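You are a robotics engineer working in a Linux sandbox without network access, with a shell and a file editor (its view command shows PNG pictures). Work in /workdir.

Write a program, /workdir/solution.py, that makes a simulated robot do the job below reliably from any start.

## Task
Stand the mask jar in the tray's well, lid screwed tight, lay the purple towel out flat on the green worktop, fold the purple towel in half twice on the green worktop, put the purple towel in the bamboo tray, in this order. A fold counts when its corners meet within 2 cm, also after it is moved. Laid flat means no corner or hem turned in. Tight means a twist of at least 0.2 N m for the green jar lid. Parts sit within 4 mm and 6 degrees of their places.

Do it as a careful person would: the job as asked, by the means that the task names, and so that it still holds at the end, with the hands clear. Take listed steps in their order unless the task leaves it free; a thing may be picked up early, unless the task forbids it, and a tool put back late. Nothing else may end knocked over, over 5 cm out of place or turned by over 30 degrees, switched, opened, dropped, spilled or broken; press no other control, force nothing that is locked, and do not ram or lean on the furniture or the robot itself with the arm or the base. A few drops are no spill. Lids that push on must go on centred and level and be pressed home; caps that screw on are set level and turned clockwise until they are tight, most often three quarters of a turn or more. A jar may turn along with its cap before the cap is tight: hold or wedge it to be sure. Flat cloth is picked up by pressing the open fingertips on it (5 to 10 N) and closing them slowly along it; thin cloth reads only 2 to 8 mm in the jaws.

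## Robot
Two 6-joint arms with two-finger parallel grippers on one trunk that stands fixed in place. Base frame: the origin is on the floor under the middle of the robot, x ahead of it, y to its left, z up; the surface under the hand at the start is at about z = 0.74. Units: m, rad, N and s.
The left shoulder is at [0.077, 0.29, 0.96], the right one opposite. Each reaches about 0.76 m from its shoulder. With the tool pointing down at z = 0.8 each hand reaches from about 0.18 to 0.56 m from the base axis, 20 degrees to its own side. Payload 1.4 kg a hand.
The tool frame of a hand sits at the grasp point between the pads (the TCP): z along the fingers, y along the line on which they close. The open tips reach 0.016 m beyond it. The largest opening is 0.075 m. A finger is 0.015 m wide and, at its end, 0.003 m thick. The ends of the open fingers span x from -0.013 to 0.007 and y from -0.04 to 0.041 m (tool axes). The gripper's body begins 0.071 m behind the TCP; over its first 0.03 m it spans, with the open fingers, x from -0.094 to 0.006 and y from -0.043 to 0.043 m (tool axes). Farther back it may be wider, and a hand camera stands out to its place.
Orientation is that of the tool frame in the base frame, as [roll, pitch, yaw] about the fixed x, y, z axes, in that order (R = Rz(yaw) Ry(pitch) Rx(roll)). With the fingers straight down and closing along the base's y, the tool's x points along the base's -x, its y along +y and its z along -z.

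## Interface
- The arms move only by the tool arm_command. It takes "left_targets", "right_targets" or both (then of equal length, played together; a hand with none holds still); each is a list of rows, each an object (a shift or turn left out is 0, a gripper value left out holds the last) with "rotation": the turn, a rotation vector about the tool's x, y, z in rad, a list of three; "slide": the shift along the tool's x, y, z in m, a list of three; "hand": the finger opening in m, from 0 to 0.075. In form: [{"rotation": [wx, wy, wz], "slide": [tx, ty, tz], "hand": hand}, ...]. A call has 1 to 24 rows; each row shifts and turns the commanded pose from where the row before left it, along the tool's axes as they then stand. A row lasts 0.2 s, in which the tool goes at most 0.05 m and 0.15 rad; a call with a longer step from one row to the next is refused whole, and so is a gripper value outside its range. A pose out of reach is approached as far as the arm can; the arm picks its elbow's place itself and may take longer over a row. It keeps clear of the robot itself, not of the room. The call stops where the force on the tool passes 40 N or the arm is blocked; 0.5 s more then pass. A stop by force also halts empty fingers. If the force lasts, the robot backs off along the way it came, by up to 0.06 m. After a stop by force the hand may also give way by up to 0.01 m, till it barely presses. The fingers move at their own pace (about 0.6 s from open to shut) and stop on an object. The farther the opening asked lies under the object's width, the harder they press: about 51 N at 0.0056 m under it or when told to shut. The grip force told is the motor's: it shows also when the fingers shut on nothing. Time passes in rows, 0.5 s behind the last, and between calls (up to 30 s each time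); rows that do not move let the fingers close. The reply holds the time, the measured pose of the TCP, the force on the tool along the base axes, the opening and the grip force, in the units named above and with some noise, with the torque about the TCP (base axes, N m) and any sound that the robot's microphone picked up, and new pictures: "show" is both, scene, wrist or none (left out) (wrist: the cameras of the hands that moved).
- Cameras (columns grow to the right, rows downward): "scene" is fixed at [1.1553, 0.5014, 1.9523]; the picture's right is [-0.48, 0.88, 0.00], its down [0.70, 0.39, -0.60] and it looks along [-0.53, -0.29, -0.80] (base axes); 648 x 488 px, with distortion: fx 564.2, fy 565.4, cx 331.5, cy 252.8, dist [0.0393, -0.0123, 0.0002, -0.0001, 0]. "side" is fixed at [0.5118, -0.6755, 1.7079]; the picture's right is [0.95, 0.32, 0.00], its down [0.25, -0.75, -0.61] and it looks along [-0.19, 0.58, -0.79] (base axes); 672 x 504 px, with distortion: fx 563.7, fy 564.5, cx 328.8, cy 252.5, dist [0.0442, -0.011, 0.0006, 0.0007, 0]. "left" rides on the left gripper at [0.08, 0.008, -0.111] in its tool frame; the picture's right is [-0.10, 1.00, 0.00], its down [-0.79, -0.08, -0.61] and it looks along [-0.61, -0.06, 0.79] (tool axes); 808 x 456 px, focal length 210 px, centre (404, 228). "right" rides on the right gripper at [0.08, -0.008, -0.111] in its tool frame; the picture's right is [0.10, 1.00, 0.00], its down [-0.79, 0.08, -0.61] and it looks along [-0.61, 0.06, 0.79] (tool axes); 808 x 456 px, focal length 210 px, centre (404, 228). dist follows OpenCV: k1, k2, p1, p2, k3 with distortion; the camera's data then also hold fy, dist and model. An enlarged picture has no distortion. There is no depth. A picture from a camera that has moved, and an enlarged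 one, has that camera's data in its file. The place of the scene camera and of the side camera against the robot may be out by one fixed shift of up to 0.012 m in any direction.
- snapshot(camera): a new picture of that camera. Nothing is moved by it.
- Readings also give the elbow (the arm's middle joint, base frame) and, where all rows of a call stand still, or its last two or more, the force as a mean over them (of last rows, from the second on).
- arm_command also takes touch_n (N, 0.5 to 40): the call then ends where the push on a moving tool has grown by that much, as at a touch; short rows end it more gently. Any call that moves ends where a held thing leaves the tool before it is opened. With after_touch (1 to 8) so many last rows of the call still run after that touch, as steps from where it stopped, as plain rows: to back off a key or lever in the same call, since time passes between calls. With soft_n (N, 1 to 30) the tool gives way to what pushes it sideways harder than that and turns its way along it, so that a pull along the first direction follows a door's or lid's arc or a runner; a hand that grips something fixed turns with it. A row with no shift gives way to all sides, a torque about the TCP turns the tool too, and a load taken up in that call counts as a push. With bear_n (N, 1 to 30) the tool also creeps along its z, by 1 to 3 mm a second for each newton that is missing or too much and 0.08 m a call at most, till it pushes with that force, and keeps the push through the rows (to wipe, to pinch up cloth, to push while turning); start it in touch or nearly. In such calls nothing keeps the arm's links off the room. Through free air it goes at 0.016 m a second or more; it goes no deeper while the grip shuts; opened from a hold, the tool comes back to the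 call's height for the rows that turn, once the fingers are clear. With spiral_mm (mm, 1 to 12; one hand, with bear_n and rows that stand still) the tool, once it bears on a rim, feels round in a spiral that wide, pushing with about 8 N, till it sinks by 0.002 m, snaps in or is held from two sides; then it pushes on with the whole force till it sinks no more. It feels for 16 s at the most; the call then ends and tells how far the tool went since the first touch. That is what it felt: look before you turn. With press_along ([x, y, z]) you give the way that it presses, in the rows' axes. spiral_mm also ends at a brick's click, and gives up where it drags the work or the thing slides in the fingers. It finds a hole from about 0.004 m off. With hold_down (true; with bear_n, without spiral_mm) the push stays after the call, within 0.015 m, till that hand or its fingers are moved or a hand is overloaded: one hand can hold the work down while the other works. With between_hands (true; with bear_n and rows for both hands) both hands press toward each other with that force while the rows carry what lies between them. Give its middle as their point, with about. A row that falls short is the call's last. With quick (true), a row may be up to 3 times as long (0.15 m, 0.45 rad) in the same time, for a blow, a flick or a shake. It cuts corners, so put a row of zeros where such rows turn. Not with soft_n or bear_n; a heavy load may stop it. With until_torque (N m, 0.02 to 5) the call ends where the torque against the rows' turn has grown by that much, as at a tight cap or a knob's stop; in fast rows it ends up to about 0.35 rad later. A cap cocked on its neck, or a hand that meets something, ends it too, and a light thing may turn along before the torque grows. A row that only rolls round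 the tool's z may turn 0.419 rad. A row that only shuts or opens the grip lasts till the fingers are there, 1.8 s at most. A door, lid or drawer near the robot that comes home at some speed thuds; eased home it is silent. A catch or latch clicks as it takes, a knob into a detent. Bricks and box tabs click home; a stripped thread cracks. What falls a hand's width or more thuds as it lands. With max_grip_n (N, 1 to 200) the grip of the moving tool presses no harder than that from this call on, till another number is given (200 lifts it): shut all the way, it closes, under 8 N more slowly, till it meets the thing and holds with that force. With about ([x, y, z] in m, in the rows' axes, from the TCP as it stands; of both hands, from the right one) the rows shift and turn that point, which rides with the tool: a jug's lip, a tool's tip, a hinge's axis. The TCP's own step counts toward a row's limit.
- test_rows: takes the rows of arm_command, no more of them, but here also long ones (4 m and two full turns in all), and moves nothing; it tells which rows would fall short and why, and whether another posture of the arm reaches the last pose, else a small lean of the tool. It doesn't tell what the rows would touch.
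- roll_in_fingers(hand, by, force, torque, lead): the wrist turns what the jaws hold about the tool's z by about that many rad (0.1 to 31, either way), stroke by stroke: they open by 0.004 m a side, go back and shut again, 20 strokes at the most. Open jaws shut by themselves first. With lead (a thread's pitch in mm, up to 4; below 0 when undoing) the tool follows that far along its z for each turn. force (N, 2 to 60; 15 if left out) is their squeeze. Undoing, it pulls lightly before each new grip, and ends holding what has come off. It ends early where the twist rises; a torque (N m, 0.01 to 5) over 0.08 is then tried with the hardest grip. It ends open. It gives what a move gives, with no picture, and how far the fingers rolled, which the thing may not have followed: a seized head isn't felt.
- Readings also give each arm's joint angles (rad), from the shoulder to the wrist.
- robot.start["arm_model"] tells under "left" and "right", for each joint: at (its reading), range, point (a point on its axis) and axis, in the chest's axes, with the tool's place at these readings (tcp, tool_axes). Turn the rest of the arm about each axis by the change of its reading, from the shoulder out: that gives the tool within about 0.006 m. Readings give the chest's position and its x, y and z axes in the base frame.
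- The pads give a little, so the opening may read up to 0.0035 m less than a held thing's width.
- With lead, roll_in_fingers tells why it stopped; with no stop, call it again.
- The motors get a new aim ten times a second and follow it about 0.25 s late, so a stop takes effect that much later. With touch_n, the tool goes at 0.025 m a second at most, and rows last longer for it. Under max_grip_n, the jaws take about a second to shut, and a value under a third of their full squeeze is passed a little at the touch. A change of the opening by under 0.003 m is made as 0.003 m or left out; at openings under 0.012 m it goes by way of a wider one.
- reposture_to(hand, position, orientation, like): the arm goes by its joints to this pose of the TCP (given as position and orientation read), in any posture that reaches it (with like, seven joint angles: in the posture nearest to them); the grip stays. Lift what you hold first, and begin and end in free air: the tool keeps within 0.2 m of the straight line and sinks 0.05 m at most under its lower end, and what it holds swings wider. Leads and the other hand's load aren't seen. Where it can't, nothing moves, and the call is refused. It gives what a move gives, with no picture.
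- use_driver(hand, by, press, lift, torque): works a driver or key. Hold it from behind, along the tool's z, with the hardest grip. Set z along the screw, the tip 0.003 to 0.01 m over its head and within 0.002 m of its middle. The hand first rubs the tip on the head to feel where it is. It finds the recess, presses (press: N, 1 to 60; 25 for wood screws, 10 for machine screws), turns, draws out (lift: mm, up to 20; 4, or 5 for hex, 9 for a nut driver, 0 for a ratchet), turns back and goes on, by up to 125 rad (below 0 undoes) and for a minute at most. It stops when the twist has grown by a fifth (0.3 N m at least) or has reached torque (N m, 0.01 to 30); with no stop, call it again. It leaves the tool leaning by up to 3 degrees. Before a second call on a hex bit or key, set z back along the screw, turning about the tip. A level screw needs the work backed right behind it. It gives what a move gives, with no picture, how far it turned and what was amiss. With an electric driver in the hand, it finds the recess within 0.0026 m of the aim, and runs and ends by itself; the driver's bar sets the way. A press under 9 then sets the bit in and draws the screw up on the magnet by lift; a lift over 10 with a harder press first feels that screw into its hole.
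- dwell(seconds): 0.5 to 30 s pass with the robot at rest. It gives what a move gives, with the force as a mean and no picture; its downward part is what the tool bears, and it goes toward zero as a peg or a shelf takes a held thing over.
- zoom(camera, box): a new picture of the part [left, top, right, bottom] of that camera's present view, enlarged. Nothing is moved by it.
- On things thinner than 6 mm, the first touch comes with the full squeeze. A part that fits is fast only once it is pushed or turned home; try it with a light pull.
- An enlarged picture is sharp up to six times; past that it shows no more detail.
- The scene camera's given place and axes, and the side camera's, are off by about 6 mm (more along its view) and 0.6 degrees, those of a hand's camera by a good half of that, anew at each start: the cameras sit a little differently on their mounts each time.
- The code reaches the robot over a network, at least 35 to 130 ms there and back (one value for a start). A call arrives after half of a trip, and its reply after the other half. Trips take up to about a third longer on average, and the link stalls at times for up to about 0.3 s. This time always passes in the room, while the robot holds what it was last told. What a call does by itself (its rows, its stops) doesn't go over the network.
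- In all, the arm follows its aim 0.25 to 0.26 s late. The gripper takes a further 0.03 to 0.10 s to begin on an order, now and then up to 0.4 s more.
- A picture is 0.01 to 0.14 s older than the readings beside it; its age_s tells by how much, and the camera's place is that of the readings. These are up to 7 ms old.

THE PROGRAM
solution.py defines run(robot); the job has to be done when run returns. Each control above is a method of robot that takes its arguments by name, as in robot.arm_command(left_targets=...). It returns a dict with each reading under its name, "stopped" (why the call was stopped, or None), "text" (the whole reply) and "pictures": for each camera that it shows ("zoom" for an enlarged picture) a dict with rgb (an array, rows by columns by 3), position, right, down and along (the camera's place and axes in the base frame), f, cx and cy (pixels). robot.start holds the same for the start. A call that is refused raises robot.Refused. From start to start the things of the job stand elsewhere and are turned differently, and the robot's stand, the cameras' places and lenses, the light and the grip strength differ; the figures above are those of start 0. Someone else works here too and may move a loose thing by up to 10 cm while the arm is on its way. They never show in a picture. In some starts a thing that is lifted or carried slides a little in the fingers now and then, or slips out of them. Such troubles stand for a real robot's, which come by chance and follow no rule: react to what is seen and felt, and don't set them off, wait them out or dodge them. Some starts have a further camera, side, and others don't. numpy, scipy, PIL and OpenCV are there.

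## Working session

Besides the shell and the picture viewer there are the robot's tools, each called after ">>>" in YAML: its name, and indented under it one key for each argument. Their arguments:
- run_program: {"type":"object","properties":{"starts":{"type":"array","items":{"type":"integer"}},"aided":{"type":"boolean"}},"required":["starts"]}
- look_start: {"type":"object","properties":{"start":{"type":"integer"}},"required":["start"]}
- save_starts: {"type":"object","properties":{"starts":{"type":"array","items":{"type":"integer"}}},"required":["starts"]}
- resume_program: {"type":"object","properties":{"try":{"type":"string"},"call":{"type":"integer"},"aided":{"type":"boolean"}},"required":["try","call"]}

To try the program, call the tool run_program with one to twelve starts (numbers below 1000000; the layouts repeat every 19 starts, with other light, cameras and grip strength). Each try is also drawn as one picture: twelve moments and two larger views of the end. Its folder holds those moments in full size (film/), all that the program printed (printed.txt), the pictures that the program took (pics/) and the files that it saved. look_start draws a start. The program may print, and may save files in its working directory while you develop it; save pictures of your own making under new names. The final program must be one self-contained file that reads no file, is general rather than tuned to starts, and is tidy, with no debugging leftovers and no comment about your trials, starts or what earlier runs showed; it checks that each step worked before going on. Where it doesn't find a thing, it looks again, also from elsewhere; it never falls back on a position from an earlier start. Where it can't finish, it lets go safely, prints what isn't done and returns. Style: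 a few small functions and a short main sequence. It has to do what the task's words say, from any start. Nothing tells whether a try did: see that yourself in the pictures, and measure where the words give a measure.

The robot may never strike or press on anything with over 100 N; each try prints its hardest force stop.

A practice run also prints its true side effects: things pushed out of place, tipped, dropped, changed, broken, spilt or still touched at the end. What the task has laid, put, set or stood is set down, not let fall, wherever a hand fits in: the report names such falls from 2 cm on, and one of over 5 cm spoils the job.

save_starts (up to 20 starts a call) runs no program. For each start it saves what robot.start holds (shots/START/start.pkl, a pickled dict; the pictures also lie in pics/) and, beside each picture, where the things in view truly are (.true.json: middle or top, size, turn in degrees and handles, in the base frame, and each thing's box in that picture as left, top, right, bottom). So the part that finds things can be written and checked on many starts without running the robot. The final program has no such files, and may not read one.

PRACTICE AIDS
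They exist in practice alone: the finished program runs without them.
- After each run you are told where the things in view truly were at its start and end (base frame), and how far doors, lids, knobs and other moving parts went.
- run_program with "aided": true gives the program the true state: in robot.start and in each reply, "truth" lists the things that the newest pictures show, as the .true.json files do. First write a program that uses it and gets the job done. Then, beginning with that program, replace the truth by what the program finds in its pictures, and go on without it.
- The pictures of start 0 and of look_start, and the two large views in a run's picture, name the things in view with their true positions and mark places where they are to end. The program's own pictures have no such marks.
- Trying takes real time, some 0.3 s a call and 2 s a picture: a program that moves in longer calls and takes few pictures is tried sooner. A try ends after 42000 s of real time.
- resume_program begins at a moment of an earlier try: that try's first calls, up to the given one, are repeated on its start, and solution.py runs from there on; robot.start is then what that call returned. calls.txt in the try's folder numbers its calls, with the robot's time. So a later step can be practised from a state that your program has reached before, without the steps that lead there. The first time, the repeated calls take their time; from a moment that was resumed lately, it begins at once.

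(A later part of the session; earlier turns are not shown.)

```bash
cd /workdir/dev; cat parts/e_towel.py parts/f_fold.py; grep -n "def trace" -A62 harness.py | cut -c1-260
```

```text
# ---------------------------------------------------------------- seeing and pinching the towel

LENGTH, WIDTH = 0.435, 0.275
STRIP, PACKET = np.array([0.143, 0.445]), np.array([0.145, 0.228])     # what the towel covers when folded once and twice
HOLLOW = np.array([0.261, 0.18])                                       # the inside of the tray's big compartment
LAYER = 0.003                   # how much higher the pressed fingertips stay for each layer of cloth
SWING = [(0.095, 0.28), (0.048, 0.277), (0.003, 0.262), (0.036, 0.228), (0.07, 0.196), (0.105, 0.165), (0.22, 0.045),
         (0.26, 0.02)]          # the hands' way in laying the towel out: distance from its free edge's place, and height


class Shape:
    """The part of the worktop that the towel covers, as some views show it."""

    def __init__(self, body, views, height=0.004, grid=Grid(cell=0.0015)):
        towel = sum(grid.warp(view, is_towel(view) & view.clear, height) for view in views)
        bare = sum(grid.warp(view, is_worktop(view) | is_tray(view), height) for view in views)
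        mask = (towel > 0.5) & (towel > 2.5 * bare - 0.5) & (body.worktop.room(grid.points) > 0.006)
        self.grid, self.mask = grid, ndimage.binary_fill_holes(largest(ndimage.binary_opening(mask)))
        self.doubt = 4 * towel * bare / np.maximum(towel + bare, 1) ** 2
        self.points = grid.points[self.mask]
        self.outline = grid.points[self.mask & ~ndimage.binary_erosion(self.mask)]
        self.share = len(self.points) * grid.cell ** 2 / (LENGTH * WIDTH)
        if len(self.points) < 100:
            raise Failed("the towel was not found")

    def tip(self, way):
        """The point that lies farthest along a way."""
        reach = self.points @ toward(way)
        return self.points[(reach > reach.max() - 0.001) & (norm(self.points - self.points[reach.argmax()]) < 0.02)].mean(0)

    def bulk(self, tip, radius=0.05):
        """How wide the band round a tip is on which the views disagree: the thicker the cloth lies, the wider."""
        return self.doubt[norm(self.grid.points - tip) < radius].sum() * self.grid.cell ** 2 / (2 * radius)

    def size(self):
        return np.sort(norm(np.diff(box_round(self.outline)[:3], axis=0)))

    def wedge(self, tip, radius=0.05):
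        """The way from a tip into the cloth, and half the angle that the cloth fills there."""
        points = self.points[norm(self.points - tip) < radius]
        return heading(points.mean(0) - tip), len(points) * (self.grid.cell / radius) ** 2

    def inside(self, point, margin):
        """The nearest point that lies well within the cloth."""
        depth = ndimage.distance_transform_edt(self.mask) * self.grid.cell
        points = self.grid.points[depth >= min(margin, depth.max())]
        return points[norm(points - point).argmin()]

    def rectangle(self, size):
        """The corners and the turn of the rectangle of this size whose sides best follow the outline."""
        fits = []
        for angle in np.radians(np.arange(-90, 90, 2)):
            axes = turn([0, 0, angle])[:2, :2]
            local = self.outline @ axes
            for corner in CORNERS:
                middle = corner * (np.percentile(corner * local, 95, axis=0) - np.divide(size, 2))
                beyond = (abs(local - middle) - np.divide(size, 2)).max(1)
                score = np.exp(-(beyond / 0.012) ** 2).mean() - 2 * (beyond > 0.02).mean()
                fits.append((score, (middle + CORNERS * size / 2) @ axes.T, angle))
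        return max(fits, key=lambda fit: fit[0])[1:]

    def corner(self, way, near=0.035, far=0.1):
        """Where the two edges that run toward the tip along a way would meet."""
        tip = self.tip(way)
        offsets = self.outline - tip
        ring, side = (norm(offsets) > near) & (norm(offsets) < far), offsets @ toward(way + np.pi / 2) > 0
        normals, levels = [], []
        for points in self.outline[ring & side], self.outline[ring & ~side]:
            if len(points) < 10:
                return tip + 0.03 * toward(way)
            normals.append(np.linalg.svd(points - points.mean(0), full_matrices=False)[2][1])
            levels.append(normals[-1] @ points.mean(0))
        return np.linalg.lstsq(normals, levels, rcond=0.2)[0] if abs(np.dot(*normals)) < 0.5 else tip + 0.03 * toward(way)

    def survey(self):
        """For the towel spread out: its turn, its four tips, and how much is missing at each."""
        ideal, angle = self.rectangle((WIDTH, LENGTH))
        ways = angle + np.arctan2(*CORNERS.T[::-1])
        tips = np.array([self.tip(way) for way in ways])
        blunt = np.array([(self.corner(way) - tip) @ toward(way) for way, tip in zip(ways, tips)])
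        return angle, ideal, tips, np.maximum(blunt, norm(ideal - tips) - 0.025)


def see_towel(body, height=0.004):
    look_round(body)
    shape = Shape(body, body.views, height)
    trace("shape", shape, body.views)
    return shape


def holds_cloth(arm):
    return arm.gap > 0.0015


def postures(body, arm, points, yaw, slack=0.0, pitch=0.0):
    """The axes with which the hand can work at points of the worktop; first those nearest to a yaw and a pitch."""
    tries = [(abs(lean - pitch) + 0.8 * abs(swing), lean, yaw + swing) for lean in np.arange(-0.6, 0.81, 0.1)
             for swing in np.arange(-slack, slack + 0.01, 0.15)]
    for _, pitch, yaw in sorted(tries):
        axes = facing(yaw, pitch)
        if body.fits(arm, *((at(point + by * toward(outward(arm, point)), height), axes)
                            for point in np.reshape(points, (-1, 2)) for by, height in ((0.01, 0.05), (0, 0.018)))):
            yield axes


def reaching(body, arm, points, yaw, slack=0.0, pitch=0.0):
    return choose(postures(body, arm, points, yaw, slack, pitch), "reach the towel")


def fingertips(point, height, axes):
    """The tool's pose at which the middle between the fingertips lies at this height over a point."""
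    return at(point, height) - TIP * axes[:, 2], axes


def pressing(arm, point, axes, force, layers=1):
    return fingertips(point, 0.002 + LAYER * layers - arm.give(point, force), axes)


def press_on(body, spots, opening, force, layers=1):
    """Presses the open fingertips on the cloth at each hand's point and axes."""
    height = 0.002 + LAYER * layers
    body.travel({arm: fingertips(point, height + 0.025, axes) for arm, (point, axes) in spots.items()}, 0.1, hand=opening, rest=0)
    if body.move({arm: [fingertips(point, height + 0.012, axes), pressing(arm, point, axes, force, layers)]
                  for arm, (point, axes) in spots.items()}, step=0.015):
        raise Failed("a hand was stopped over the towel")


def shut_on(body, arms):
    body.grip(arms, 0, 30)
    trace("pinch", *arms)
    if not all(map(holds_cloth, arms)):
        raise Failed("the fingers missed the towel")


def pinch(body, spots, opening, force, layers=1):
    press_on(body, spots, opening, force, layers)
    shut_on(body, spots)


def lead(body, paths, **options):
    """Moves hands that hold the towel through their points, heights and axes."""
    stopped = body.move({arm: [fingertips(*one) for one in path] for arm, path in paths.items()}, **{"step": 0.025, **options})
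    if stopped or not ("hand" in options or all(map(holds_cloth, paths))):
        raise Failed("the towel was lost on the way")


def lay_down(body):
    """After a mishap: lays down what the hands still hold of the towel, and opens them."""
    for arm in body.arms:
        if arm.lost:
            body.renew_aim(arm)
    holding = [arm for arm in body.arms if holds_cloth(arm) and arm.gap < 0.025 and arm.pose[0][2] > TOP + 0.04]
    if holding:
        middle = work_place(body)
        body.move({arm: [raised(arm.aimed, 0.05), fingertips(middle + [0.03, arm.sign * 0.13], 0.12, facing()),
                         fingertips(middle + [0.08, arm.sign * 0.16], 0.015, facing())] for arm in holding}, step=0.025)
    body.grip(body.arms, OPEN)
    for arm in sorted(body.arms, key=lambda arm: -arm.pose[0][2]):
        body.travel({arm: station(arm, REST)})


# ---------------------------------------------------------------- spreading the towel

def work_place(body):
    """Where the middle of the spread towel is to lie."""
    return np.array([max(0.275, body.worktop.near + 0.03) + WIDTH / 2, max(0.0, body.tray.middle[1] + 0.375)])


def edge_ends(body, shape, repeats):
    """For each hand the way to its tip: of the two tips that look most like the ends of one long edge.
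    The far ones come first; the oftener the towel has lain like this, the more others get their chance."""
    ways, heap = np.radians(np.arange(15, 166, 15)), shape.share < 0.45
    tips, costs = [], []
    for arm in body.arms:
        tips.append(np.array([shape.tip(arm.sign * way) for way in ways]))
        usual = norm(tips[-1] - shape.tip(arm.sign * np.pi / 4)) < 0.06
        costs.append(np.array([30 * shape.bulk(tip) + shape.wedge(tip)[1] for tip in tips[-1]]) + usual * (0.2 if repeats else -1 if heap else -0.15)
                     + 0.1 * max(0, repeats - 1) * np.sin(40 * tips[-1][:, 0] + 2.4 * repeats * arm.sign))
    apart = norm(tips[0][:, None] - tips[1])
    costs = costs[0][:, None] + costs[1] + 5 * abs(apart - LENGTH) * (not heap) + 2 * ((apart > LENGTH + 0.035) | (apart < 0.1))
    best = np.unravel_index(costs.argmin(), costs.shape)
    return {arm: arm.sign * np.median(ways[norm(found - found[k]) < 0.01]) for arm, found, k in zip(body.arms, tips, best)}


def grip_point(shape, arm, way, side):
    """Where, and with which yaw, a hand pinches the tip along a way, as an end of the far (1) or near (-1) edge."""
    tip = shape.tip(way)
    inward, half = shape.wedge(tip)
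    swing = arm.sign * side * min(half, 0.9)
    return tip + 0.037 * toward(inward + 0.44 * swing), wrap(inward + swing + arm.sign * np.pi / 2)


def slide(body, shape, point, shift):
    """Presses on the towel near a point and slides it by a shift."""
    point, layers = shape.inside(point, 0.035), 1 / max(shape.share, 0.3)
    arm = body.left if (point + shift / 2)[1] > 0 else body.right
    axes = reaching(body, arm, [point, point + shift], outward(arm, point), slack=0.6)
    press_on(body, {arm: (point, axes)}, 0.05, 6, layers)
    body.go(arm, *(pressing(arm, one, axes, 6, layers) for one in np.linspace(point, point + shift, 5)), step=0.02)
    trace("slid", point, shift, arm)


def stretch(body, y, apart):
    """Lifts the towel, and moves the hands apart till the edge between them is taut; gives how far apart they are then."""
    lead(body, {arm: [(arm.aimed[0][:2], 0.06, arm.aimed[1]), ([0.42, y + arm.sign * apart / 2], 0.2, facing())] for arm in body.arms})
    for apart in np.arange(apart, 0.42, 0.02):
        lead(body, {arm: [([0.4, y + arm.sign * apart / 2], 0.29, facing())] for arm in body.arms}, rest=2)
        lag = sum(arm.sign * (arm.aimed[0] - arm.pose[0])[1] for arm in body.arms)
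        if lag > 0.018:
            trace("stretch", apart, lag, body.left.gap, body.right.gap)
            return apart - lag + 0.008
    return apart


def lay_out(body, side, apart):
    """Lets the towel hang from both hands, and swings it down so that their edge is its far (1) or near (-1) one."""
    x, y = work_place(body)
    apart = stretch(body, y, apart)
    places = {arm: np.array([x - side * WIDTH / 2, y + arm.sign * apart / 2]) for arm in body.arms}
    for steps in SWING[:1], SWING[1:]:
        lead(body, {arm: [(place + [side * by, 0], height, facing()) for by, height in steps] for arm, place in places.items()},
             step=0.048, rest=3)
    places = {arm: place + [side * 0.26, 0] for arm, place in places.items()}
    body.move({arm: [pressing(arm, place, facing(), 3)] for arm, place in places.items()}, step=0.01)
    body.move({arm: [pressing(arm, place + [0, arm.sign * 0.028], facing(), 3)] for arm, place in places.items()},
              step=0.005, hand=(0.004, 0.06))


def take_edge(body, shape, ways, side):
    """Pinches both ends of the far (1) or near (-1) edge; gives how far apart the hands may surely be."""
    left, right = body.arms
    (point, yaw), other = grip_point(shape, left, ways[left], side), grip_point(shape, right, ways[right], side)[0]
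    trace("grip", point, yaw)
    pinch(body, {left: (point, reaching(body, left, point, yaw, slack=1.2))}, 0.045, 8)
    if point[1] - other[1] < 0.25:
        point = np.array([max(0.3, min(point[0], other[0])), other[1] + 0.32])
        lead(body, {left: [(left.aimed[0][:2], 0.03, left.aimed[1]), (point, 0.03, facing())]})
        body.travel({right: station(right, SURVEY[1])}, rest=2)
        shape = Shape(body, [look(body, right)])
        trace("shape", shape, [look(body, right)])
    other, yaw = grip_point(shape, right, ways[right], side)
    trace("grip", other, yaw)
    pinch(body, {right: (other, reaching(body, right, other, yaw, slack=1.2))}, 0.045, 8)
    return np.clip(norm(point - other) - 0.05, 0.23, 0.38)


def sweep(body, shape, middle, corner):
    """One hand holds the towel down, while the other one strokes it out from the middle toward a corner."""
    arm = body.left if corner[1] > middle[1] else body.right
    holder, way = body.other(arm), unit(corner - middle)
    held, start = shape.inside(middle - 0.2 * unit(way + [0, arm.sign]), 0.035), shape.inside(middle, 0.03)
    press_on(body, {holder: (held, reaching(body, holder, held, arm.sign * 1.1, slack=0.6, pitch=0.5))}, 0.04, 10)
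    start = start + way * max(0, 0.2 - (start - held) @ way)
    end, axes = choose(((end, axes) for end in (corner - short * way for short in (0.01, 0.05, 0.09)) for side in (-1, 1)
                        for axes in postures(body, arm, [start, end], heading(side * way), 0.6, -0.1 * side)), "stroke the towel")
    press_on(body, {arm: (start, axes)}, 0.04, 2)
    body.go(arm, *(pressing(arm, point, axes, 2) for point in np.linspace(start, end, 5)[1:]), step=0.02)
    trace("swept", held, start, end, arm)
    body.move({one: [raised(one.aimed, 0.06)] for one in body.arms})


def fetch(body, shape):
    """Lifts the towel off the tray and lays it on the worktop."""
    arm, place = body.right, work_place(body)
    point = shape.inside(place - [0.1, 0], 0.03)
    pinch(body, {arm: (point, reaching(body, arm, point, 0, slack=1.2))}, 0.045, 8, layers=4)
    lead(body, {arm: [(point, 0.1, facing()), (point + [0.03, 0], 0.36, facing()), (place - [0.05, 0], 0.3, facing()),
                      (place + [-0.03, 0.1], 0.04, facing(0.8, 0.4))]})
    body.grip([arm], OPEN)


def lies_flat(body, shape):
    """Whether the towel lies where it is to be folded, with no corner or hem turned in."""
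    if shape.share < 1 - 0.005 * min(4, sum(share > 0.97 for share in body.shares)):
        return False
    angle, ideal, _, missing = shape.survey()
    return missing.max() < 0.011 and abs(angle) < 0.2 and norm(ideal.mean(0) - work_place(body)) < 0.05


def spread_step(body, shape):
    """Takes the step that brings the towel nearer to lying flat."""
< truncated lines 284-335 >
...arms, tips[[3, 0]])), dict(zip(body.arms, tips[[2, 1]]))
    axes = {arm: facing(angle - arm.sign * np.pi / 2, 0, arm.sign * 0.06) for arm in body.arms}
    inset = {arm: 0.006 * ahead - arm.sign * 0.022 * left for arm in body.arms}
    body.travel({arm: fingertips(near[arm] + inset[arm], 0.06, axes[arm]) for arm in body.arms}, 0.1, hand=0.055, rest=2)
    near = {arm: find_corner(body, arm, near[arm], angle + arm.sign * 2.36, 0.006) for arm in body.arms}
    press_on(body, {arm: (near[arm] + inset[arm], axes[arm]) for arm in body.arms}, 0.055, 8)
    inset = {arm: tips_place(arm) - near[arm] for arm in body.arms}
    trace("inset", *inset.values())
    shut_on(body, body.arms)
    axes = {arm: facing(-arm.sign * np.pi / 2) for arm in body.arms}
    edge, y = max(0.46, body.worktop.near + 0.2), tips[:, 1].mean()
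    half = norm(tips_place(body.left) - tips_place(body.right)) / 2 + 0.004
    lead(body, {arm: [(tips_place(arm), 0.025, axes[arm]), ([edge - 0.2, y + arm.sign * half], 0.095, axes[arm])] for arm in body.arms}, rest=2)
    far = {arm: np.array([edge, y + arm.sign * LENGTH / 2]) for arm in body.arms}
    for path in ((0.1, 0.089), (0.05, 0.074), (0.015, 0.044)), ():
        far = {arm: find_corner(body, arm, far[arm], arm.sign * 0.785, 0.007) for arm in body.arms}
        trace("far", tw(body))
        middle, across = np.mean(list(far.values()), axis=0), unit(far[body.left] - far[body.right])
        ahead = across[::-1] * [1, -1]
        goals = {arm: middle + (0.009 + arm.sign * half + sum(inset.values()) @ left / 2) * across
                 - (inset[arm] @ toward(angle) + 0.025) * ahead for arm in body.arms}
        axes = {arm: facing(heading(-arm.sign * across)) for arm in body.arms}
        if path:
            lead(body, {arm: [(goals[arm] - by * ahead, height, axes[arm]) for by, height in path] for arm in body.arms}, step=0.02, rest=2)
    ease(body, {arm: (goals[arm], 0.029, axes[arm]) for arm in body.arms})
    trace("landed", *(tips_place(arm) - goals[arm] for arm in body.arms), tw(body))
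    body.grip(body.arms, OPEN)
    trace("pairs", "open")
    body.move({arm: [shifted(arm.aimed, [*(0.04 * ahead), 0]), shifted(arm.aimed, [*(0.04 * ahead), 0.06])] for arm in body.arms}, step=0.015)
    trace("pairs", "FOLD1")


def farthest(view, y, low, high):
    """How far forward the cloth reaches between two heights, taking it to lie in the upright plane at y."""
    cloth = ndimage.binary_opening(is_towel(view) & view.clear, iterations=2)
    rays = view.rays(np.argwhere(cloth)[:, ::-1])
    x, _, z = (view.place + rays * (y - view.place[1]) / rays[:, 1:2]).T
    return max(x[(z > TOP + low) & (z < TOP + high)], default=np.nan)


P2 = dict(D=0.005, w=0.055, s=0.036, h=0.026, force=11, roll=0.1, tilt=0.7)
def second_fold(body, shape):
    """The right hand takes the strip's right end, draws the strip toward itself and turns that end over onto the other."""
    arm, angle = body.right, shape.rectangle((WIDTH / 2, LENGTH))[1]
    ahead, left = toward(angle), toward(angle + np.pi / 2)
    corner, inset = shape.tip(angle - 1.1), P2['D'] * left - P2['w'] * ahead
    axes = facing(angle, 0.15, P2['roll'])
    body.travel({arm: fingertips(corner + inset, 0.07, axes)}, 0.1, hand=OPEN, rest=2)
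    corner = find_corner(body, arm, corner, angle - 1.25, 0.007)
    press_on(body, {arm: (corner + inset, axes)}, OPEN, P2['force'], layers=2)
    inset = (tips_place(arm) - corner) @ np.c_[ahead, left]
    trace("inset", inset)
    shut_on(body, [arm])
    if arm.gap < 0.0035:
        raise Failed("the fingers caught one layer only")
    x, rim = tips_place(arm)[0], body.tray.middle[1] + 0.095
    axes = facing(0, 0.15)
    lead(body, {arm: [(tips_place(arm), 0.025, axes), ([x, rim], 0.115, axes), ([x, rim - 0.05], 0.175, axes),
                      ([x, rim + 0.1], 0.14, axes)]}, rest=2)
    corner = find_corner(body, arm, np.array([x + 0.045, rim + 0.255]), 0.785, 0.013)
    goal = corner + [inset[0], -inset[1] - P2['s']]
    body.travel({body.left: (at(corner + [-0.035, 0.17], 0.08), facing(-np.pi / 2, 0.45))}, 0.1, hand=OPEN, rest=0)
    lead(body, {arm: [(goal - [0, 0.05], 0.094, axes), (goal - [0, 0.012], 0.055, axes)]}, step=0.02, rest=2)
    corner, tips = find_corner(body, arm, corner, 0.95, 0.013, 0.025), tips_place(arm)
    view = look(body, body.left, surroundings(corner, 0.1))
    beyond = farthest(view, tips[1], 0.05, 0.12) - farthest(view, corner[1], -0.005, 0.02)
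    trace("beyond", beyond, view)
    if not abs(beyond) < 0.04:
        raise Failed("the towel's ends were not seen together")
    goal = np.array([tips[0] - beyond - 0.005, corner[1] - inset[1] - P2['s']])
    if P2['tilt']:
        body.go(body.left, shifted(body.left.aimed, [0, 0.1, 0.04]), rest=0)
        axes = facing(0, 0.15, -P2['tilt'])
        lead(body, {arm: [(goal - [0, 0.008], P2['h'] + 0.01, axes)]}, step=0.02, rest=2)
    ease(body, {arm: (goal, P2['h'], axes)})
    trace("landed", tips_place(arm) - goal); trace("stack", "held")
    if P2['tilt']:
        body.go(arm, shifted(arm.aimed, -0.018 * axes[:, 1]), step=0.006, hand=(0.012, 0.05), rest=2)
        trace("stack", "open")
        body.go(arm, shifted(arm.aimed, [0, 0.04, 0.005]), shifted(arm.aimed, [0, 0.05, 0.06]), step=0.015)
    else:
        body.grip([arm], OPEN)
        trace("stack", "open")
        body.go(arm, shifted(arm.aimed, [0, 0.05, 0]), shifted(arm.aimed, [0, 0.04, 0.065]), step=0.015)
    trace("stack", "FOLD2")


# ---------------------------------------------------------------- putting the towel in the tray

def shove(body, start, goal, yaws, layers=4):
    """Presses on the folded towel and slides it from one point and yaw to another."""
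    arm = body.right
    press_on(body, {arm: (start, facing(yaws[0]))}, OPEN, 5, layers)
    body.go(arm, *(pressing(arm, point, facing(yaw), 5, layers) for point, yaw in zip(np.linspace(start, goal, 5), np.linspace(*yaws, 5))),
            step=0.02)
    body.go(arm, raised(arm.aimed, 0.08))
    trace("stack", "SHOVED")


def draw_into_tray(body, middle):
    """Takes the folded towel by its closed side and draws it over the rim."""
    arm, tray, angle = body.right, body.tray, body.closed + np.pi / 2
    point = middle + (PACKET[0] / 2 - 0.021) * toward(body.closed) - 0.03 * toward(angle)
    pinch(body, {arm: (point, facing(angle, 0, 0.15))}, OPEN, 12, layers=2)
    goal, axes = tray.hollow - 0.018 * tray.along, facing(tray.angle - 0.12)
    way = ((0.16, 0.06), (0.12, 0.073), (0.06, 0.077), (0.02, 0.07), (-0.032, 0.035))
    lead(body, {arm: [(point, 0.025, facing(angle)), *((goal + by * tray.left, height, axes) for by, height in way)]}, step=0.02, rest=2)
    trace("drawn", arm)
    body.grip([arm], OPEN)
    body.go(arm, *(shifted(arm.aimed, [*(-0.03 * tray.left), height]) for height in (0.012, 0.08)), step=0.015)
    trace("stack", "END")


def stow_step(body, shape):
    """Takes the next step in putting the folded towel in the tray; gives whether it lies there."""
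    tray, (corners, angle) = body.tray, shape.rectangle(PACKET)
    middle, beside = corners.mean(0), tray.hollow + 0.24 * tray.left
    body.closed += wrap(2 * (angle - body.closed)) / 2
    swing = wrap(tray.angle - np.pi / 2 - body.closed)
    over = (abs((shape.outline - tray.hollow) @ np.c_[tray.along, tray.left]) - HOLLOW / 2).max()
    trace("stow", over, middle - tray.hollow, swing)
    if over < 0.003:
        return True
    if norm(middle - tray.hollow) < 0.06:
        shove(body, middle, tray.hollow, (0, swing), layers=6)
    elif tray.outside(shape.outline).min() < -0.01:
        body.folds = 0
    elif norm(middle - beside) < 0.03 and abs(swing) < 0.2:
        draw_into_tray(body, middle)
    else:
        shove(body, middle, beside, (np.pi / 4 - swing / 2, np.pi / 4 + swing / 2))
    return False


# ---------------------------------------------------------------- the job

def towel_step(body):
    """Looks how the towel lies and takes the next step; gives whether it lies in the tray, folded twice."""
    shape = see_towel(body, (0.004, 0.008, 0.015)[body.folds])
    if body.folds and abs(shape.size() - (STRIP, PACKET)[body.folds - 1]).max() > 0.02:
        print("The fold is not true: the towel is spread out again.")
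        trace("REDO", shape.size())
        body.folds = 0
    if body.folds == 2:
        return stow_step(body, shape)
    if body.folds == 1:
        second_fold(body, shape)
        body.folds, body.closed = 2, np.pi
        return False
    body.shares.append(shape.share)
    if lies_flat(body, shape):
        trace("FLAT")
        first_fold(body, shape)
        body.folds, body.shares = 1, []
    else:
        spread_step(body, shape)
    return False
196:def trace(tag,*a):
197-    b=TR['b'];out=[]
198-    if tag=='held' or b is None: return
199-    if tag=='shot': shot(b,f's{b.robot.n+1}');say(b.robot.n,'shot',tw(b));return
200-    if tag=='shape':
201-        mosaic(b,a[0],a[1],f'o{b.robot.n}');keep_all(f'views_{b.robot.n}',a[1]);save_state(b);say(b.robot.n,'shape %.3f'%a[0].share,tw(b),*a[2:]);return
202-    if a and isinstance(a[0],View):
203-        v,th,pose=a[:3];I=v.rgb.copy()
204-        for p in v.pixels(pose[0]+th.points@pose[1].T): cv2.circle(I,(int(p[0]+.5),int(p[1]+.5)),1,(255,0,0),-1)
205-        TR['n']+=1;cv2.imwrite(f"m{TR['n']}.png",I[::-1,::-1,::-1]);keep(f"m{TR['n']}",v);out.append(f"[m{TR['n']}] {th.name}")
206-        a=((pose[0]-TOP*UP),)+a[3:]
207-    for x in a:
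208-        if isinstance(x,Arm):
209-            r=b.reply;out.append(f"{x.side[0]} {np.round((x.pose[0]-TOP*UP)*1e3).astype(int).tolist()} {rpy(x)} Fz {r[x.side+'_wrist_force'][2]} gap {x.gap*1e3:.1f}".replace(', ',' '))
210-        elif isinstance(x,tuple): out.append(str(np.round((x[0]-TOP*UP)*1e3,1)))
211-        elif isinstance(x,np.ndarray): out.append(str(np.round(x*1e3,1)))
212-        elif isinstance(x,float): out.append(f'{x:.4g}' if abs(x)<.1 else f'{x:.2f}')
213-        else: out.append(str(x))
214-    say(b.robot.n,tag,*out)
215-    if tag=='step': save_state(b,tight=b.tight);keep_all(f'views_{b.robot.n}',b.views)
216-    T=b.robot.truth
217-    if getattr(b.robot,'watch',0) and tag in('turned','down','lid above seat','tight','seated','aligned') and 'mask jar' in T:
218-        say('      true',*[f"{n[-3:]} {np.round((true_of(b,n)-TOP*UP)*1e3).astype(int)} yaw {T[n]['yaw']} tilt {T[n]['tilt']}" for n in('green jar lid','mask jar')])
219-def find_state(robot):
220-    import glob
221-    if robot.start['t']==0: return None
222-    j=np.r_[np.array(robot.start['left_joint angles'])[JOINTS],np.array(robot.start['right_joint angles'])[JOINTS]]
223-    for f in sorted(glob.glob('/workdir/runs/0[5-9]*/state_*.pkl')+glob.glob('/workdir/runs/[1-9]*/state_*.pkl')):
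224-        try: st=pickle.load(open(f,'rb'))
225-        except Exception: continue
226-        if abs(np.r_[st['arms'][0]['joints'],st['arms'][1]['joints']]-j).max()<1e-6: say('from',f);return f
227-    raise RuntimeError('no state')
228-_begin=begin
229-def begin(*a):
230-    if len(a)==1: a=(a[0],find_state(a[0]))
231-    b=_begin(*a);TR['b']=b
232-    for arm in b.arms: arm.__dict__.setdefault('lost',False);arm.__dict__.setdefault('load',None)
233-    return b
234-
235-def tr(b,tag):
236-    b.robot.snapshot(camera='left');T=b.robot.truth
237-    l,j=np.array(T['green jar lid']['centre']),np.array(T['mask jar']['centre'])
238-    say('   TRUE',tag,'lid-jar',(l-j)*1e3,'jar',j*1e3,'tilt',T['green jar lid']['tilt'],T['mask jar']['tilt'])
239-
240-def zshot(b,name,lo=(.15,-.25,0),hi=(.6,.3,.4),cam='scene'):
241-    p=b.start0.get('cams',{}).get(cam) if 0 else None
242-    if 'cam' not in TR: TR['cam']=b.robot.snapshot(camera=cam)['pictures'][cam]
243-    p=TR['cam'];X=np.array([[x,y,TOP+z] for x in(lo[0],hi[0]) for y in(lo[1],hi[1]) for z in(lo[2],hi[2])])-p['position']
244-    u=np.c_[p['cx']+p['f']*(X@p['right'])/(X@p['along']),p['cy']+p['f']*(X@p['down'])/(X@p['along'])]
245-    H,W=p['rgb'].shape[:2];m=(u.min(0)+u.max(0))/2;h=min(1,max(np.ptp(u,axis=0)/[W,H]))*np.array([W,H])/2;m=np.clip(m,h,[W,H]-h)
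246-    r=b.robot.zoom(camera=cam,box=[int(v) for v in(*(m-h),*(m+h))]);cv2.imwrite(name+'.png',r['pictures']['zoom']['rgb'][...,::-1]);say(b.robot.n,name,tw(b),'gaps %.1f %.1f'%(b.left.gap*1e3,b.right.gap*1e3))
247-_trace=trace
248:def trace(*a):
249-    try: _trace(*a)
250-    except Exception as e: say('TRACE ERROR',a[0],repr(e))
251-def fresh(b):
252-    b.robot.snapshot(camera='scene');return mine(b,b.robot.truth['purple towel']['own_corners'])
253-def pairs(b,tag):
254-    c=fresh(b);o=np.argsort(c[:,1]);I=lambda a:np.round(a*1e3).astype(int).tolist();out=[]
255-    top=TR.get('top',[0,3])
256-    for p in (o[:2],o[2:]):
257-        p=sorted(p,key=lambda k:k in top);out+=[I(c[p[1],:2]-c[p[0],:2]),'z',I(c[p,2]-TOP)]
258-    say(b.robot.n,tag,'top-bottom R/L',*out,'at',I(c[o[0],:2]),I(c[o[3],:2]))
259-def stack2(b,tag):
260-    c=fresh(b);t=b.robot.truth['purple towel'];u=heading(c[:,:2].mean(0)-mine(b,t['centre'])[:2])-.57
261-    u=np.round(u/(np.pi/2)+(.0))*np.pi/2 if abs(wrap(4*u))<1.2 else u
262-    stack(b,heading(c[:,:2].mean(0)-mine(b,t['centre'])[:2])+.57 if TR.get('free') else np.round((heading(c[:,:2].mean(0)-mine(b,t['centre'])[:2])+.57)/(np.pi/2))*np.pi/2,f'{b.robot.n} {tag}',(2,3,0,1))
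263-_trace2=trace
264:def trace(tag,*a):
265-    b=TR['b']
266-    try:
267-        if tag=='corner':
268-            v,tip,h=a;I=v.rgb.copy();p=v.pixels(at(tip,h));cv2.circle(I,(int(p[0]+.5),int(p[1]+.5)),3,(255,255,0),-1);cv2.imwrite(f'c{b.robot.n}.png',I[::-1,::-1,::-1]);keep(f'c{b.robot.n}',v);pickle.dump((tip,mine(b,b.robot.truth['purple towel']['own_corn
269-            if 'purple towel' in b.robot.truth:
270-                c=mine(b,b.robot.truth['purple towel']['own_corners'])[:,:2];d=(tip-c)*1e3
271-                say(b.robot.n,'corner',v.arm.side[0],np.round(tip*1e3),'seen-true',[(k,*np.round(d[k],1).tolist()) for k in range(4) if norm(d[k])<45])
272-        elif tag=='look': v=look(b,a[0],[at(a[1]+.06*c,.01) for c in CORNERS]);keep(f'l{b.robot.n}',v);cv2.imwrite(f'l{b.robot.n}.png',v.rgb[::-1,::-1,::-1])
273-        elif tag=='pairs': pairs(b,a[0])
274-        elif tag=='stack': stack2(b,a[0])
275-        else: _trace2(tag,*a)
276-    except Exception as e: say('TRACE ERROR',tag,repr(e))
277-_trace3=trace
278:def trace(tag,*a):
279-    b=TR['b']
280-    if tag=='pic':
281-        p=a[0].pose[0];zshot(b,f'p{b.robot.n}',(p[0]-.08,p[1]-.07,0),(p[0]+.08,p[1]+.12,.08))
282-    else: _trace3(tag,*a)
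283-_trace4=trace
284:def trace(tag,*a):
285-    b=TR['b']
286-    if tag=='beyond':
287-        v=a[1];cv2.imwrite(f'l{b.robot.n}.png',v.rgb[::-1,::-1,::-1]);keep(f'l{b.robot.n}',v);out=''
288-        if 'purple towel' in b.robot.truth: c=mine(b,b.robot.truth['purple towel']['own_corners']);out='true %.1f'%((c[:2,0].max()-c[2:,0].max())*1e3)
289-        say(b.robot.n,'beyond %.1f'%(a[0]*1e3),out)
290-    else: _trace4(tag,*a)
```

```bash
cd /workdir/dev; sed -n '/^def spread_step/,$p' parts/e_towel.py; sed -n 1,32p parts/f_fold.py; sed -n 150,195p harness.py | cut -c1-330 | grep -v "^    rows\|^    for r" | tail -32; cat exp66.py; grep -n "standing_jar\|troubled" parts/*.py | head
```

```text
def spread_step(body, shape):
    """Takes the step that brings the towel nearer to lying flat."""
    middle, place = shape.points.mean(0), work_place(body)
    repeats = sum(abs(share - shape.share) < 0.05 for share in body.shares[:-1])
    if (body.tray.outside(shape.points) < 0).mean() > 0.1:
        return fetch(body, shape)
    if shape.share > 0.66:
        angle, ideal, _, missing = shape.survey()
        trace("survey", angle, missing)
        if abs(angle) > 0.75:
            end = -np.sign(angle) * 0.19 * toward(np.array([angle, 0]) + np.pi / 2).T
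            return slide(body, shape, middle + end[0], place + end[1] - middle - end[0])
        if missing.max() > 0.02 and repeats % 3 == (shape.share > 0.92):
            return sweep(body, shape, ideal.mean(0), ideal[missing.argmax()])
    ways = edge_ends(body, shape, repeats)
    left, right = tips = np.array([shape.tip(way) for way in ways.values()])
    beyond = norm(tips - [arm.points[0, :2] for arm in body.arms]).max() - 0.595
    if beyond > 0:
        way = unit(place - [0.2, 0.05] - middle)
        return slide(body, shape, middle + 0.1 * shape.share * way, min(beyond + 0.06, 0.2) * way)
    side = np.sign((left - middle) @ toward(heading(left - right) - np.pi / 2))
    return lay_out(body, -side if repeats % 3 == 2 else side, take_edge(body, shape, ways, side))


# ---------------------------------------------------------------- folding the towel

def find_corner(body, arm, point, way, height, reach=0.075):
    """Just where the corner is that points along a way and is expected within reach of a point."""
    view = look(body, arm, [at(point + 0.08 * corner, height) for corner in CORNERS])
    tip = Shape(body, [view], height, Grid(point - reach, point + reach, 0.0006)).tip(way)
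    trace("corner", view, tip, height)
    if abs(tip - point).max() > 0.8 * reach:
        raise Failed("the towel isn't where it was seen")
    return tip


def ease(body, goals):
    """Brings the fingertips to their points, heights and axes, making up for how far the soft arms have stayed off."""
    poses = {arm: fingertips(*goal) for arm, goal in goals.items()}
    poses = {arm: [(place + arm.aimed[0] - arm.pose[0], axes)] for arm, (place, axes) in poses.items()}
    if body.move(poses, step=0.015, rest=2) or not all(map(holds_cloth, goals)):
        raise Failed("the towel was lost on the way")


def tips_place(arm):
    place, axes = arm.pose
    return (place + TIP * axes[:, 2])[:2]


def first_fold(body, shape):
    """Takes both near corners, each with one finger on the worktop beside it, and turns them over onto the far ones."""
    angle, _, tips, _ = shape.survey()
    ahead, left = toward(angle), toward(angle + np.pi / 2)
    near, far = dict(zip(body.arms, tips[[3, 0]])), dict(zip(body.arms, tips[[2, 1]]))
def into_tray(b,c,A,near,yc,D=.06,w=.035,pics=True):
    L,R=b.arms;O=(2,3,0,1);u=toward(A);n=toward(A-np.pi/2)
    P=c[:,:2].mean(0)-w*n-(D-.039)*u
    pinch1(b,{R:(P,facing(A-np.pi/2,.25,-.15))},opening=.075,layers=2.5,force=12)
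    def go(name,*path,**k):
        b.go(R,*[(at([x,y],h),facing(np.radians(a),0,r)) for x,y,h,a,r in path],**{'step':.02,**k})
        if name and pics: shot(b,name);stack(b,np.radians(path[-1][3]+90),name,O)
    y=yc+.065-w;a=np.degrees(A)-90
    go('',(*P,.06,a,0),(P[0]-.02,P[1]-.05,.15,0,0),(.37,-.15,.25,0,0))
    go('t2',(near+.2,y,.25,90,0),(near+.24,y,.245,90,0),rest=3)
    go('t3',(near+.24,y,.215,90,0),(near+.175,y,.18,90,0),(near+.11,y,.11,90,0),(near+.07,y,.055,90,0))
    b.send({R:[{'hand':.075},{}]});go('t4',(near+.069,y,.055,90,0))
    go('t5',(near+.035,y,.06,90,.2),(near+.01,y,.07,90,.45),step=.012);tell(b,R)
    go('',(near+.04,y,.13,90,.3),(.36,-.15,.2,0,0),step=.035);shot(b,'t6');stack(b,np.pi,'END',O)

def keep_all(name,views):
    pickle.dump([dict(rgb=v.rgb, focal=v.focal, centre=v.centre, place=v.place, axes=v.axes, colour=v.arm.colour, arm=v.arm.side) for v in views],open(name+'.pkl','wb'))
TR={'n':0,'b':None}
def mosaic(b,shape,views,name):
    g=Grid((.17,-.33),(.75,.4),.0012);acc=np.zeros(g.shape+(3,));W=np.zeros(g.shape)
    for v in views:
        w=g.warp(v,v.clear&(v.beside_hand()>0),.004)**4/(1e-3+(norm(g.points-v.place[:2])/(v.place[2]-TOP))**2+.1)**6+1e-12*g.warp(v,v.clear,.004)
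        acc+=w[...,None]*g.warp(v,v.rgb,.004);W+=w
    I=np.clip(acc/np.maximum(W,1e-20)[...,None]*1.2,0,255).astype(np.uint8)
    cs,_=cv2.findContours((shape.grid.read(shape.mask,g.points)>.5).astype(np.uint8),cv2.RETR_EXTERNAL,cv2.CHAIN_APPROX_NONE);cv2.drawContours(I,cs,-1,(255,255,0),1)
    if 'purple towel' in b.robot.truth and 'gauge' in b.extra:
        for k,p in enumerate(g.index(mine(b,b.robot.truth['purple towel']['own_corners']))): cv2.circle(I,(int(p[1]),int(p[0])),3,[(255,0,0),(0,255,255),(255,255,255),(0,0,0)][k],-1)
    cv2.imwrite(name+'.png',I[::-1,::-1,::-1])
def tw(b):
    if 'purple towel' not in b.robot.truth or 'gauge' not in b.extra: return ''
    t=b.robot.truth['purple towel'];c=mine(b,t['own_corners'])
    return f"{((c-TOP*UP)*1e3).round().astype(int).tolist()} open {t['lies_open']} top {round((t['top_z']-TOP)*1e3)}".replace(', ',' ')
def side(b,c,name,yaw,pitch,dist,h=.03):
    L=b.left;F=facing(yaw,pitch);cam=at(c[:2]-dist*toward(yaw),0);p=cam-F@CAMERA;p[2]=TOP+h
    ok=b.fits(L,(p,F));say(name,ok,(p+F@CAMERA-TOP*UP)*1e3)
    if not ok: return
    b.travel({L:(p,F)},.1,hand=OPEN,rest=2)
    v=look(b,L,surroundings(c,.04));keep(name,v);cv2.imwrite(name+'.png',v.rgb[::-1,::-1,::-1])
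def run(robot):
    b=begin(robot)
    try:
        s=see_towel(b,.015);c=fresh(b).mean(0);trace('stack','A')
        side(b,c,'a1',-1.57,.8,.2);side(b,c,'a2',-2.0,.8,.2);side(b,c,'a3',-1.57,.5,.17)
        turn_packet(b,see_towel(b,.015));s=see_towel(b,.015);c=fresh(b).mean(0)
        side(b,c,'b1',-1.57,.8,.2);side(b,c,'b2',-1.3,.8,.2);side(b,c,'b3',-1.57,.5,.17)
    except Exception:
        import traceback;say(traceback.format_exc())
parts/a_motion.py:211:        self.troubled = False       # whether the last step went wrong
parts/d_jar.py:349:def standing_jar(body):
parts/d_jar.py:352:    if jar is not None and not body.troubled:
parts/d_jar.py:358:    body.troubled = thing.axis[2] < 0.5 or thing.level > 0.03
parts/d_jar.py:359:    return stand_up(body, arm, thing, point) if body.troubled else point
parts/d_jar.py:392:    elif (jar := standing_jar(body)) is not None:
parts/d_jar.py:425:            untidy = body.troubled = True
```

```bash
cd /workdir/dev; cat fs.sh; for s in 71 72 73 74 75; do echo == $s; grep -E "FOLD|END|TURN|SHOVED|landed|inset|pinch .* r " ../runs/090_start$s/dev.txt | tail -9 | cut -c1-210; done; grep -n "^def stack(" -A6 harness.py | cut -c1-300; cat build.py
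```

```text
# fold log: sh fs.sh folder
sed -E 's/ +/ /g; s/\[\[.*\]\] open/open/; s/\[[-0-9. ]*\] Fz/Fz/g; s/, / /g' ../runs/$1/dev.txt | grep -v -E ' [ap][0-9]+ |shape|far open|end open|^from' | cut -c1-150
== 71
220 inset [  6.1 -21.3] [ 1.7 18.2]
221 pinch l [293 211 19] [0.09 0.01 -1.54] Fz 2.6 gap 4.4 r [302 -177 19] [0.08 -0.01 1.59] Fz 2.8 gap 3.7
232 landed [ 0.1 -2.3] [2.6 0.4] [[439 -176 28] [466 -185 3] [486 246 3] [451 253 28]] open 0.49 top 43
236 FOLD1 top-bottom R/L [16, 6] z [3, 13] [2, 9] z [3, 15] at [465, -185] [487, 255]
244 inset [-58.4  -0.2]
257 landed [2.8 0.4]
262 FOLD2 at [470, 14] along [-2, 6, 5, -8] across [5, 1, -10, 3] z [3, 9, 13, 28] spread 18
271 TURNED at [310, -48] along [-2, 6, 4, -7] across [4, 1, -10, 4] z [3, 9, 13, 28] spread 18
281 END at [312, -295] along [-5, 4, 7, -6] across [0, 2, -5, 4] z [8, 14, 19, 30] spread 17
== 72
347 inset [  8.2 -21.6] [ 6.1 18. ]
348 pinch l [298 262 19] [0.08 0.01 -1.54] Fz 2.7 gap 4.3 r [301 -128 18] [0.09 -0.01 1.58] Fz 3.8 gap 4.3
359 landed [-0.5  1.6] [1.4 0.5] [[461 -132 3] [429 -129 31] [436 296 45] [477 296 3]] open 0.49 top 46
363 FOLD1 top-bottom R/L [-11, -4] z [25, 3] [5, -9] z [13, 3] at [461, -132] [472, 305]
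371 inset [-56.3  -3.8]
384 landed [ 5.3 -0.2]
389 FOLD2 at [476, 50] along [1, -5, -5, 10] across [-5, -8, 13, 0] z [6, 3, 33, 11] spread 21
398 TURNED at [298, -2] along [-1, -7, -1, 9] across [-4, -8, 13, -1] z [6, 3, 30, 11] spread 22
408 END at [283, -255] along [1, -7, -2, 9] across [2, -14, 10, 2] z [13, 8, 27, 17] spread 25
== 73
176 inset [  8.1 -21.3] [ 3.3 23.3]
177 pinch l [308 307 18] [0.09 0.0 -1.6] Fz 2.5 gap 4.3 r [290 -71 18] [0.1 -0.01 1.51] Fz 5.0 gap 4.3
188 landed [-1.  -0.5] [1.  0.8] [[430 -95 42] [458 -113 3] [469 319 3] [431 324 32]] open 0.52 top 45
192 FOLD1 top-bottom R/L [12, 9] z [3, 8] [1, 5] z [3, 14] at [458, -114] [470, 324]
200 inset [-54.7   7.8]
== 74
== 75
244 inset [  8.  -24.7] [ 2. 25.]
245 pinch l [282 244 19] [0.08 -0.01 -1.58] Fz 3.4 gap 3.6 r [274 -130 20] [0.09 0.0 1.56] Fz 6.0 gap 2.7
256 landed [ 1.9 -2.6] [2.5 1.7] [[459 -129 45] [485 -146 3] [489 289 3] [449 288 35]] open 0.53 top 45
260 FOLD1 top-bottom R/L [-2, 12] z [3, 10] [-11, 4] z [3, 16] at [485, -145] [478, 293]
268 inset [-56.4   5.3]
281 landed [5.8 3.6]
286 FOLD2 at [489, 74] along [-2, 2, 3, -4] across [-5, 4, 3, -1] z [3, 11, 17, 23] spread 10
295 TURNED at [212, 9] along [-2, 2, 3, -3] across [-6, 3, 3, -1] z [3, 11, 17, 23] spread 11
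305 END at [209, -234] along [5, 3, 4, -12] across [-15, 9, 9, -2] z [10, 15, 21, 28] spread 24
117:def stack(b,u,tag='',order=(1,0,3,2)):
118-    t=b.robot.truth['purple towel'];c=mine(b,t['own_corners'])[list(order)];d=(c[:,:2]-c[:,:2].mean(0))*1e3;u=toward(u);I=lambda a:np.round(a).astype(int).tolist()
119-    say(tag,'at',I(c.mean(0)[:2]*1e3),'along',I(d@u),'across',I(d@[-u[1],u[0]]),'z',I((c[:,2]-TOP)*1e3),spread(c))
120-    return c
121-def rpy(arm):
122-    F=arm.pose[1];z=F[:,2];return np.round([np.arcsin(z[0]),np.arcsin(z[1]),heading(-F[:,0])],2).tolist()
123-def flip2(b,D=.05,w=.03,s=.03,tilt=0.,pitch=.15,rim=-.253,pics=True):
import sys,glob
src=''.join(open(f).read() for f in sorted(glob.glob('/workdir/dev/parts/*.py')))
open('/workdir/dev/lib.py','w').write(src)
if len(sys.argv)>1:
    open('/workdir/solution.py','w').write(src+''.join(open('/workdir/dev/'+f).read() for f in sys.argv[1:] if f!='final'))
```

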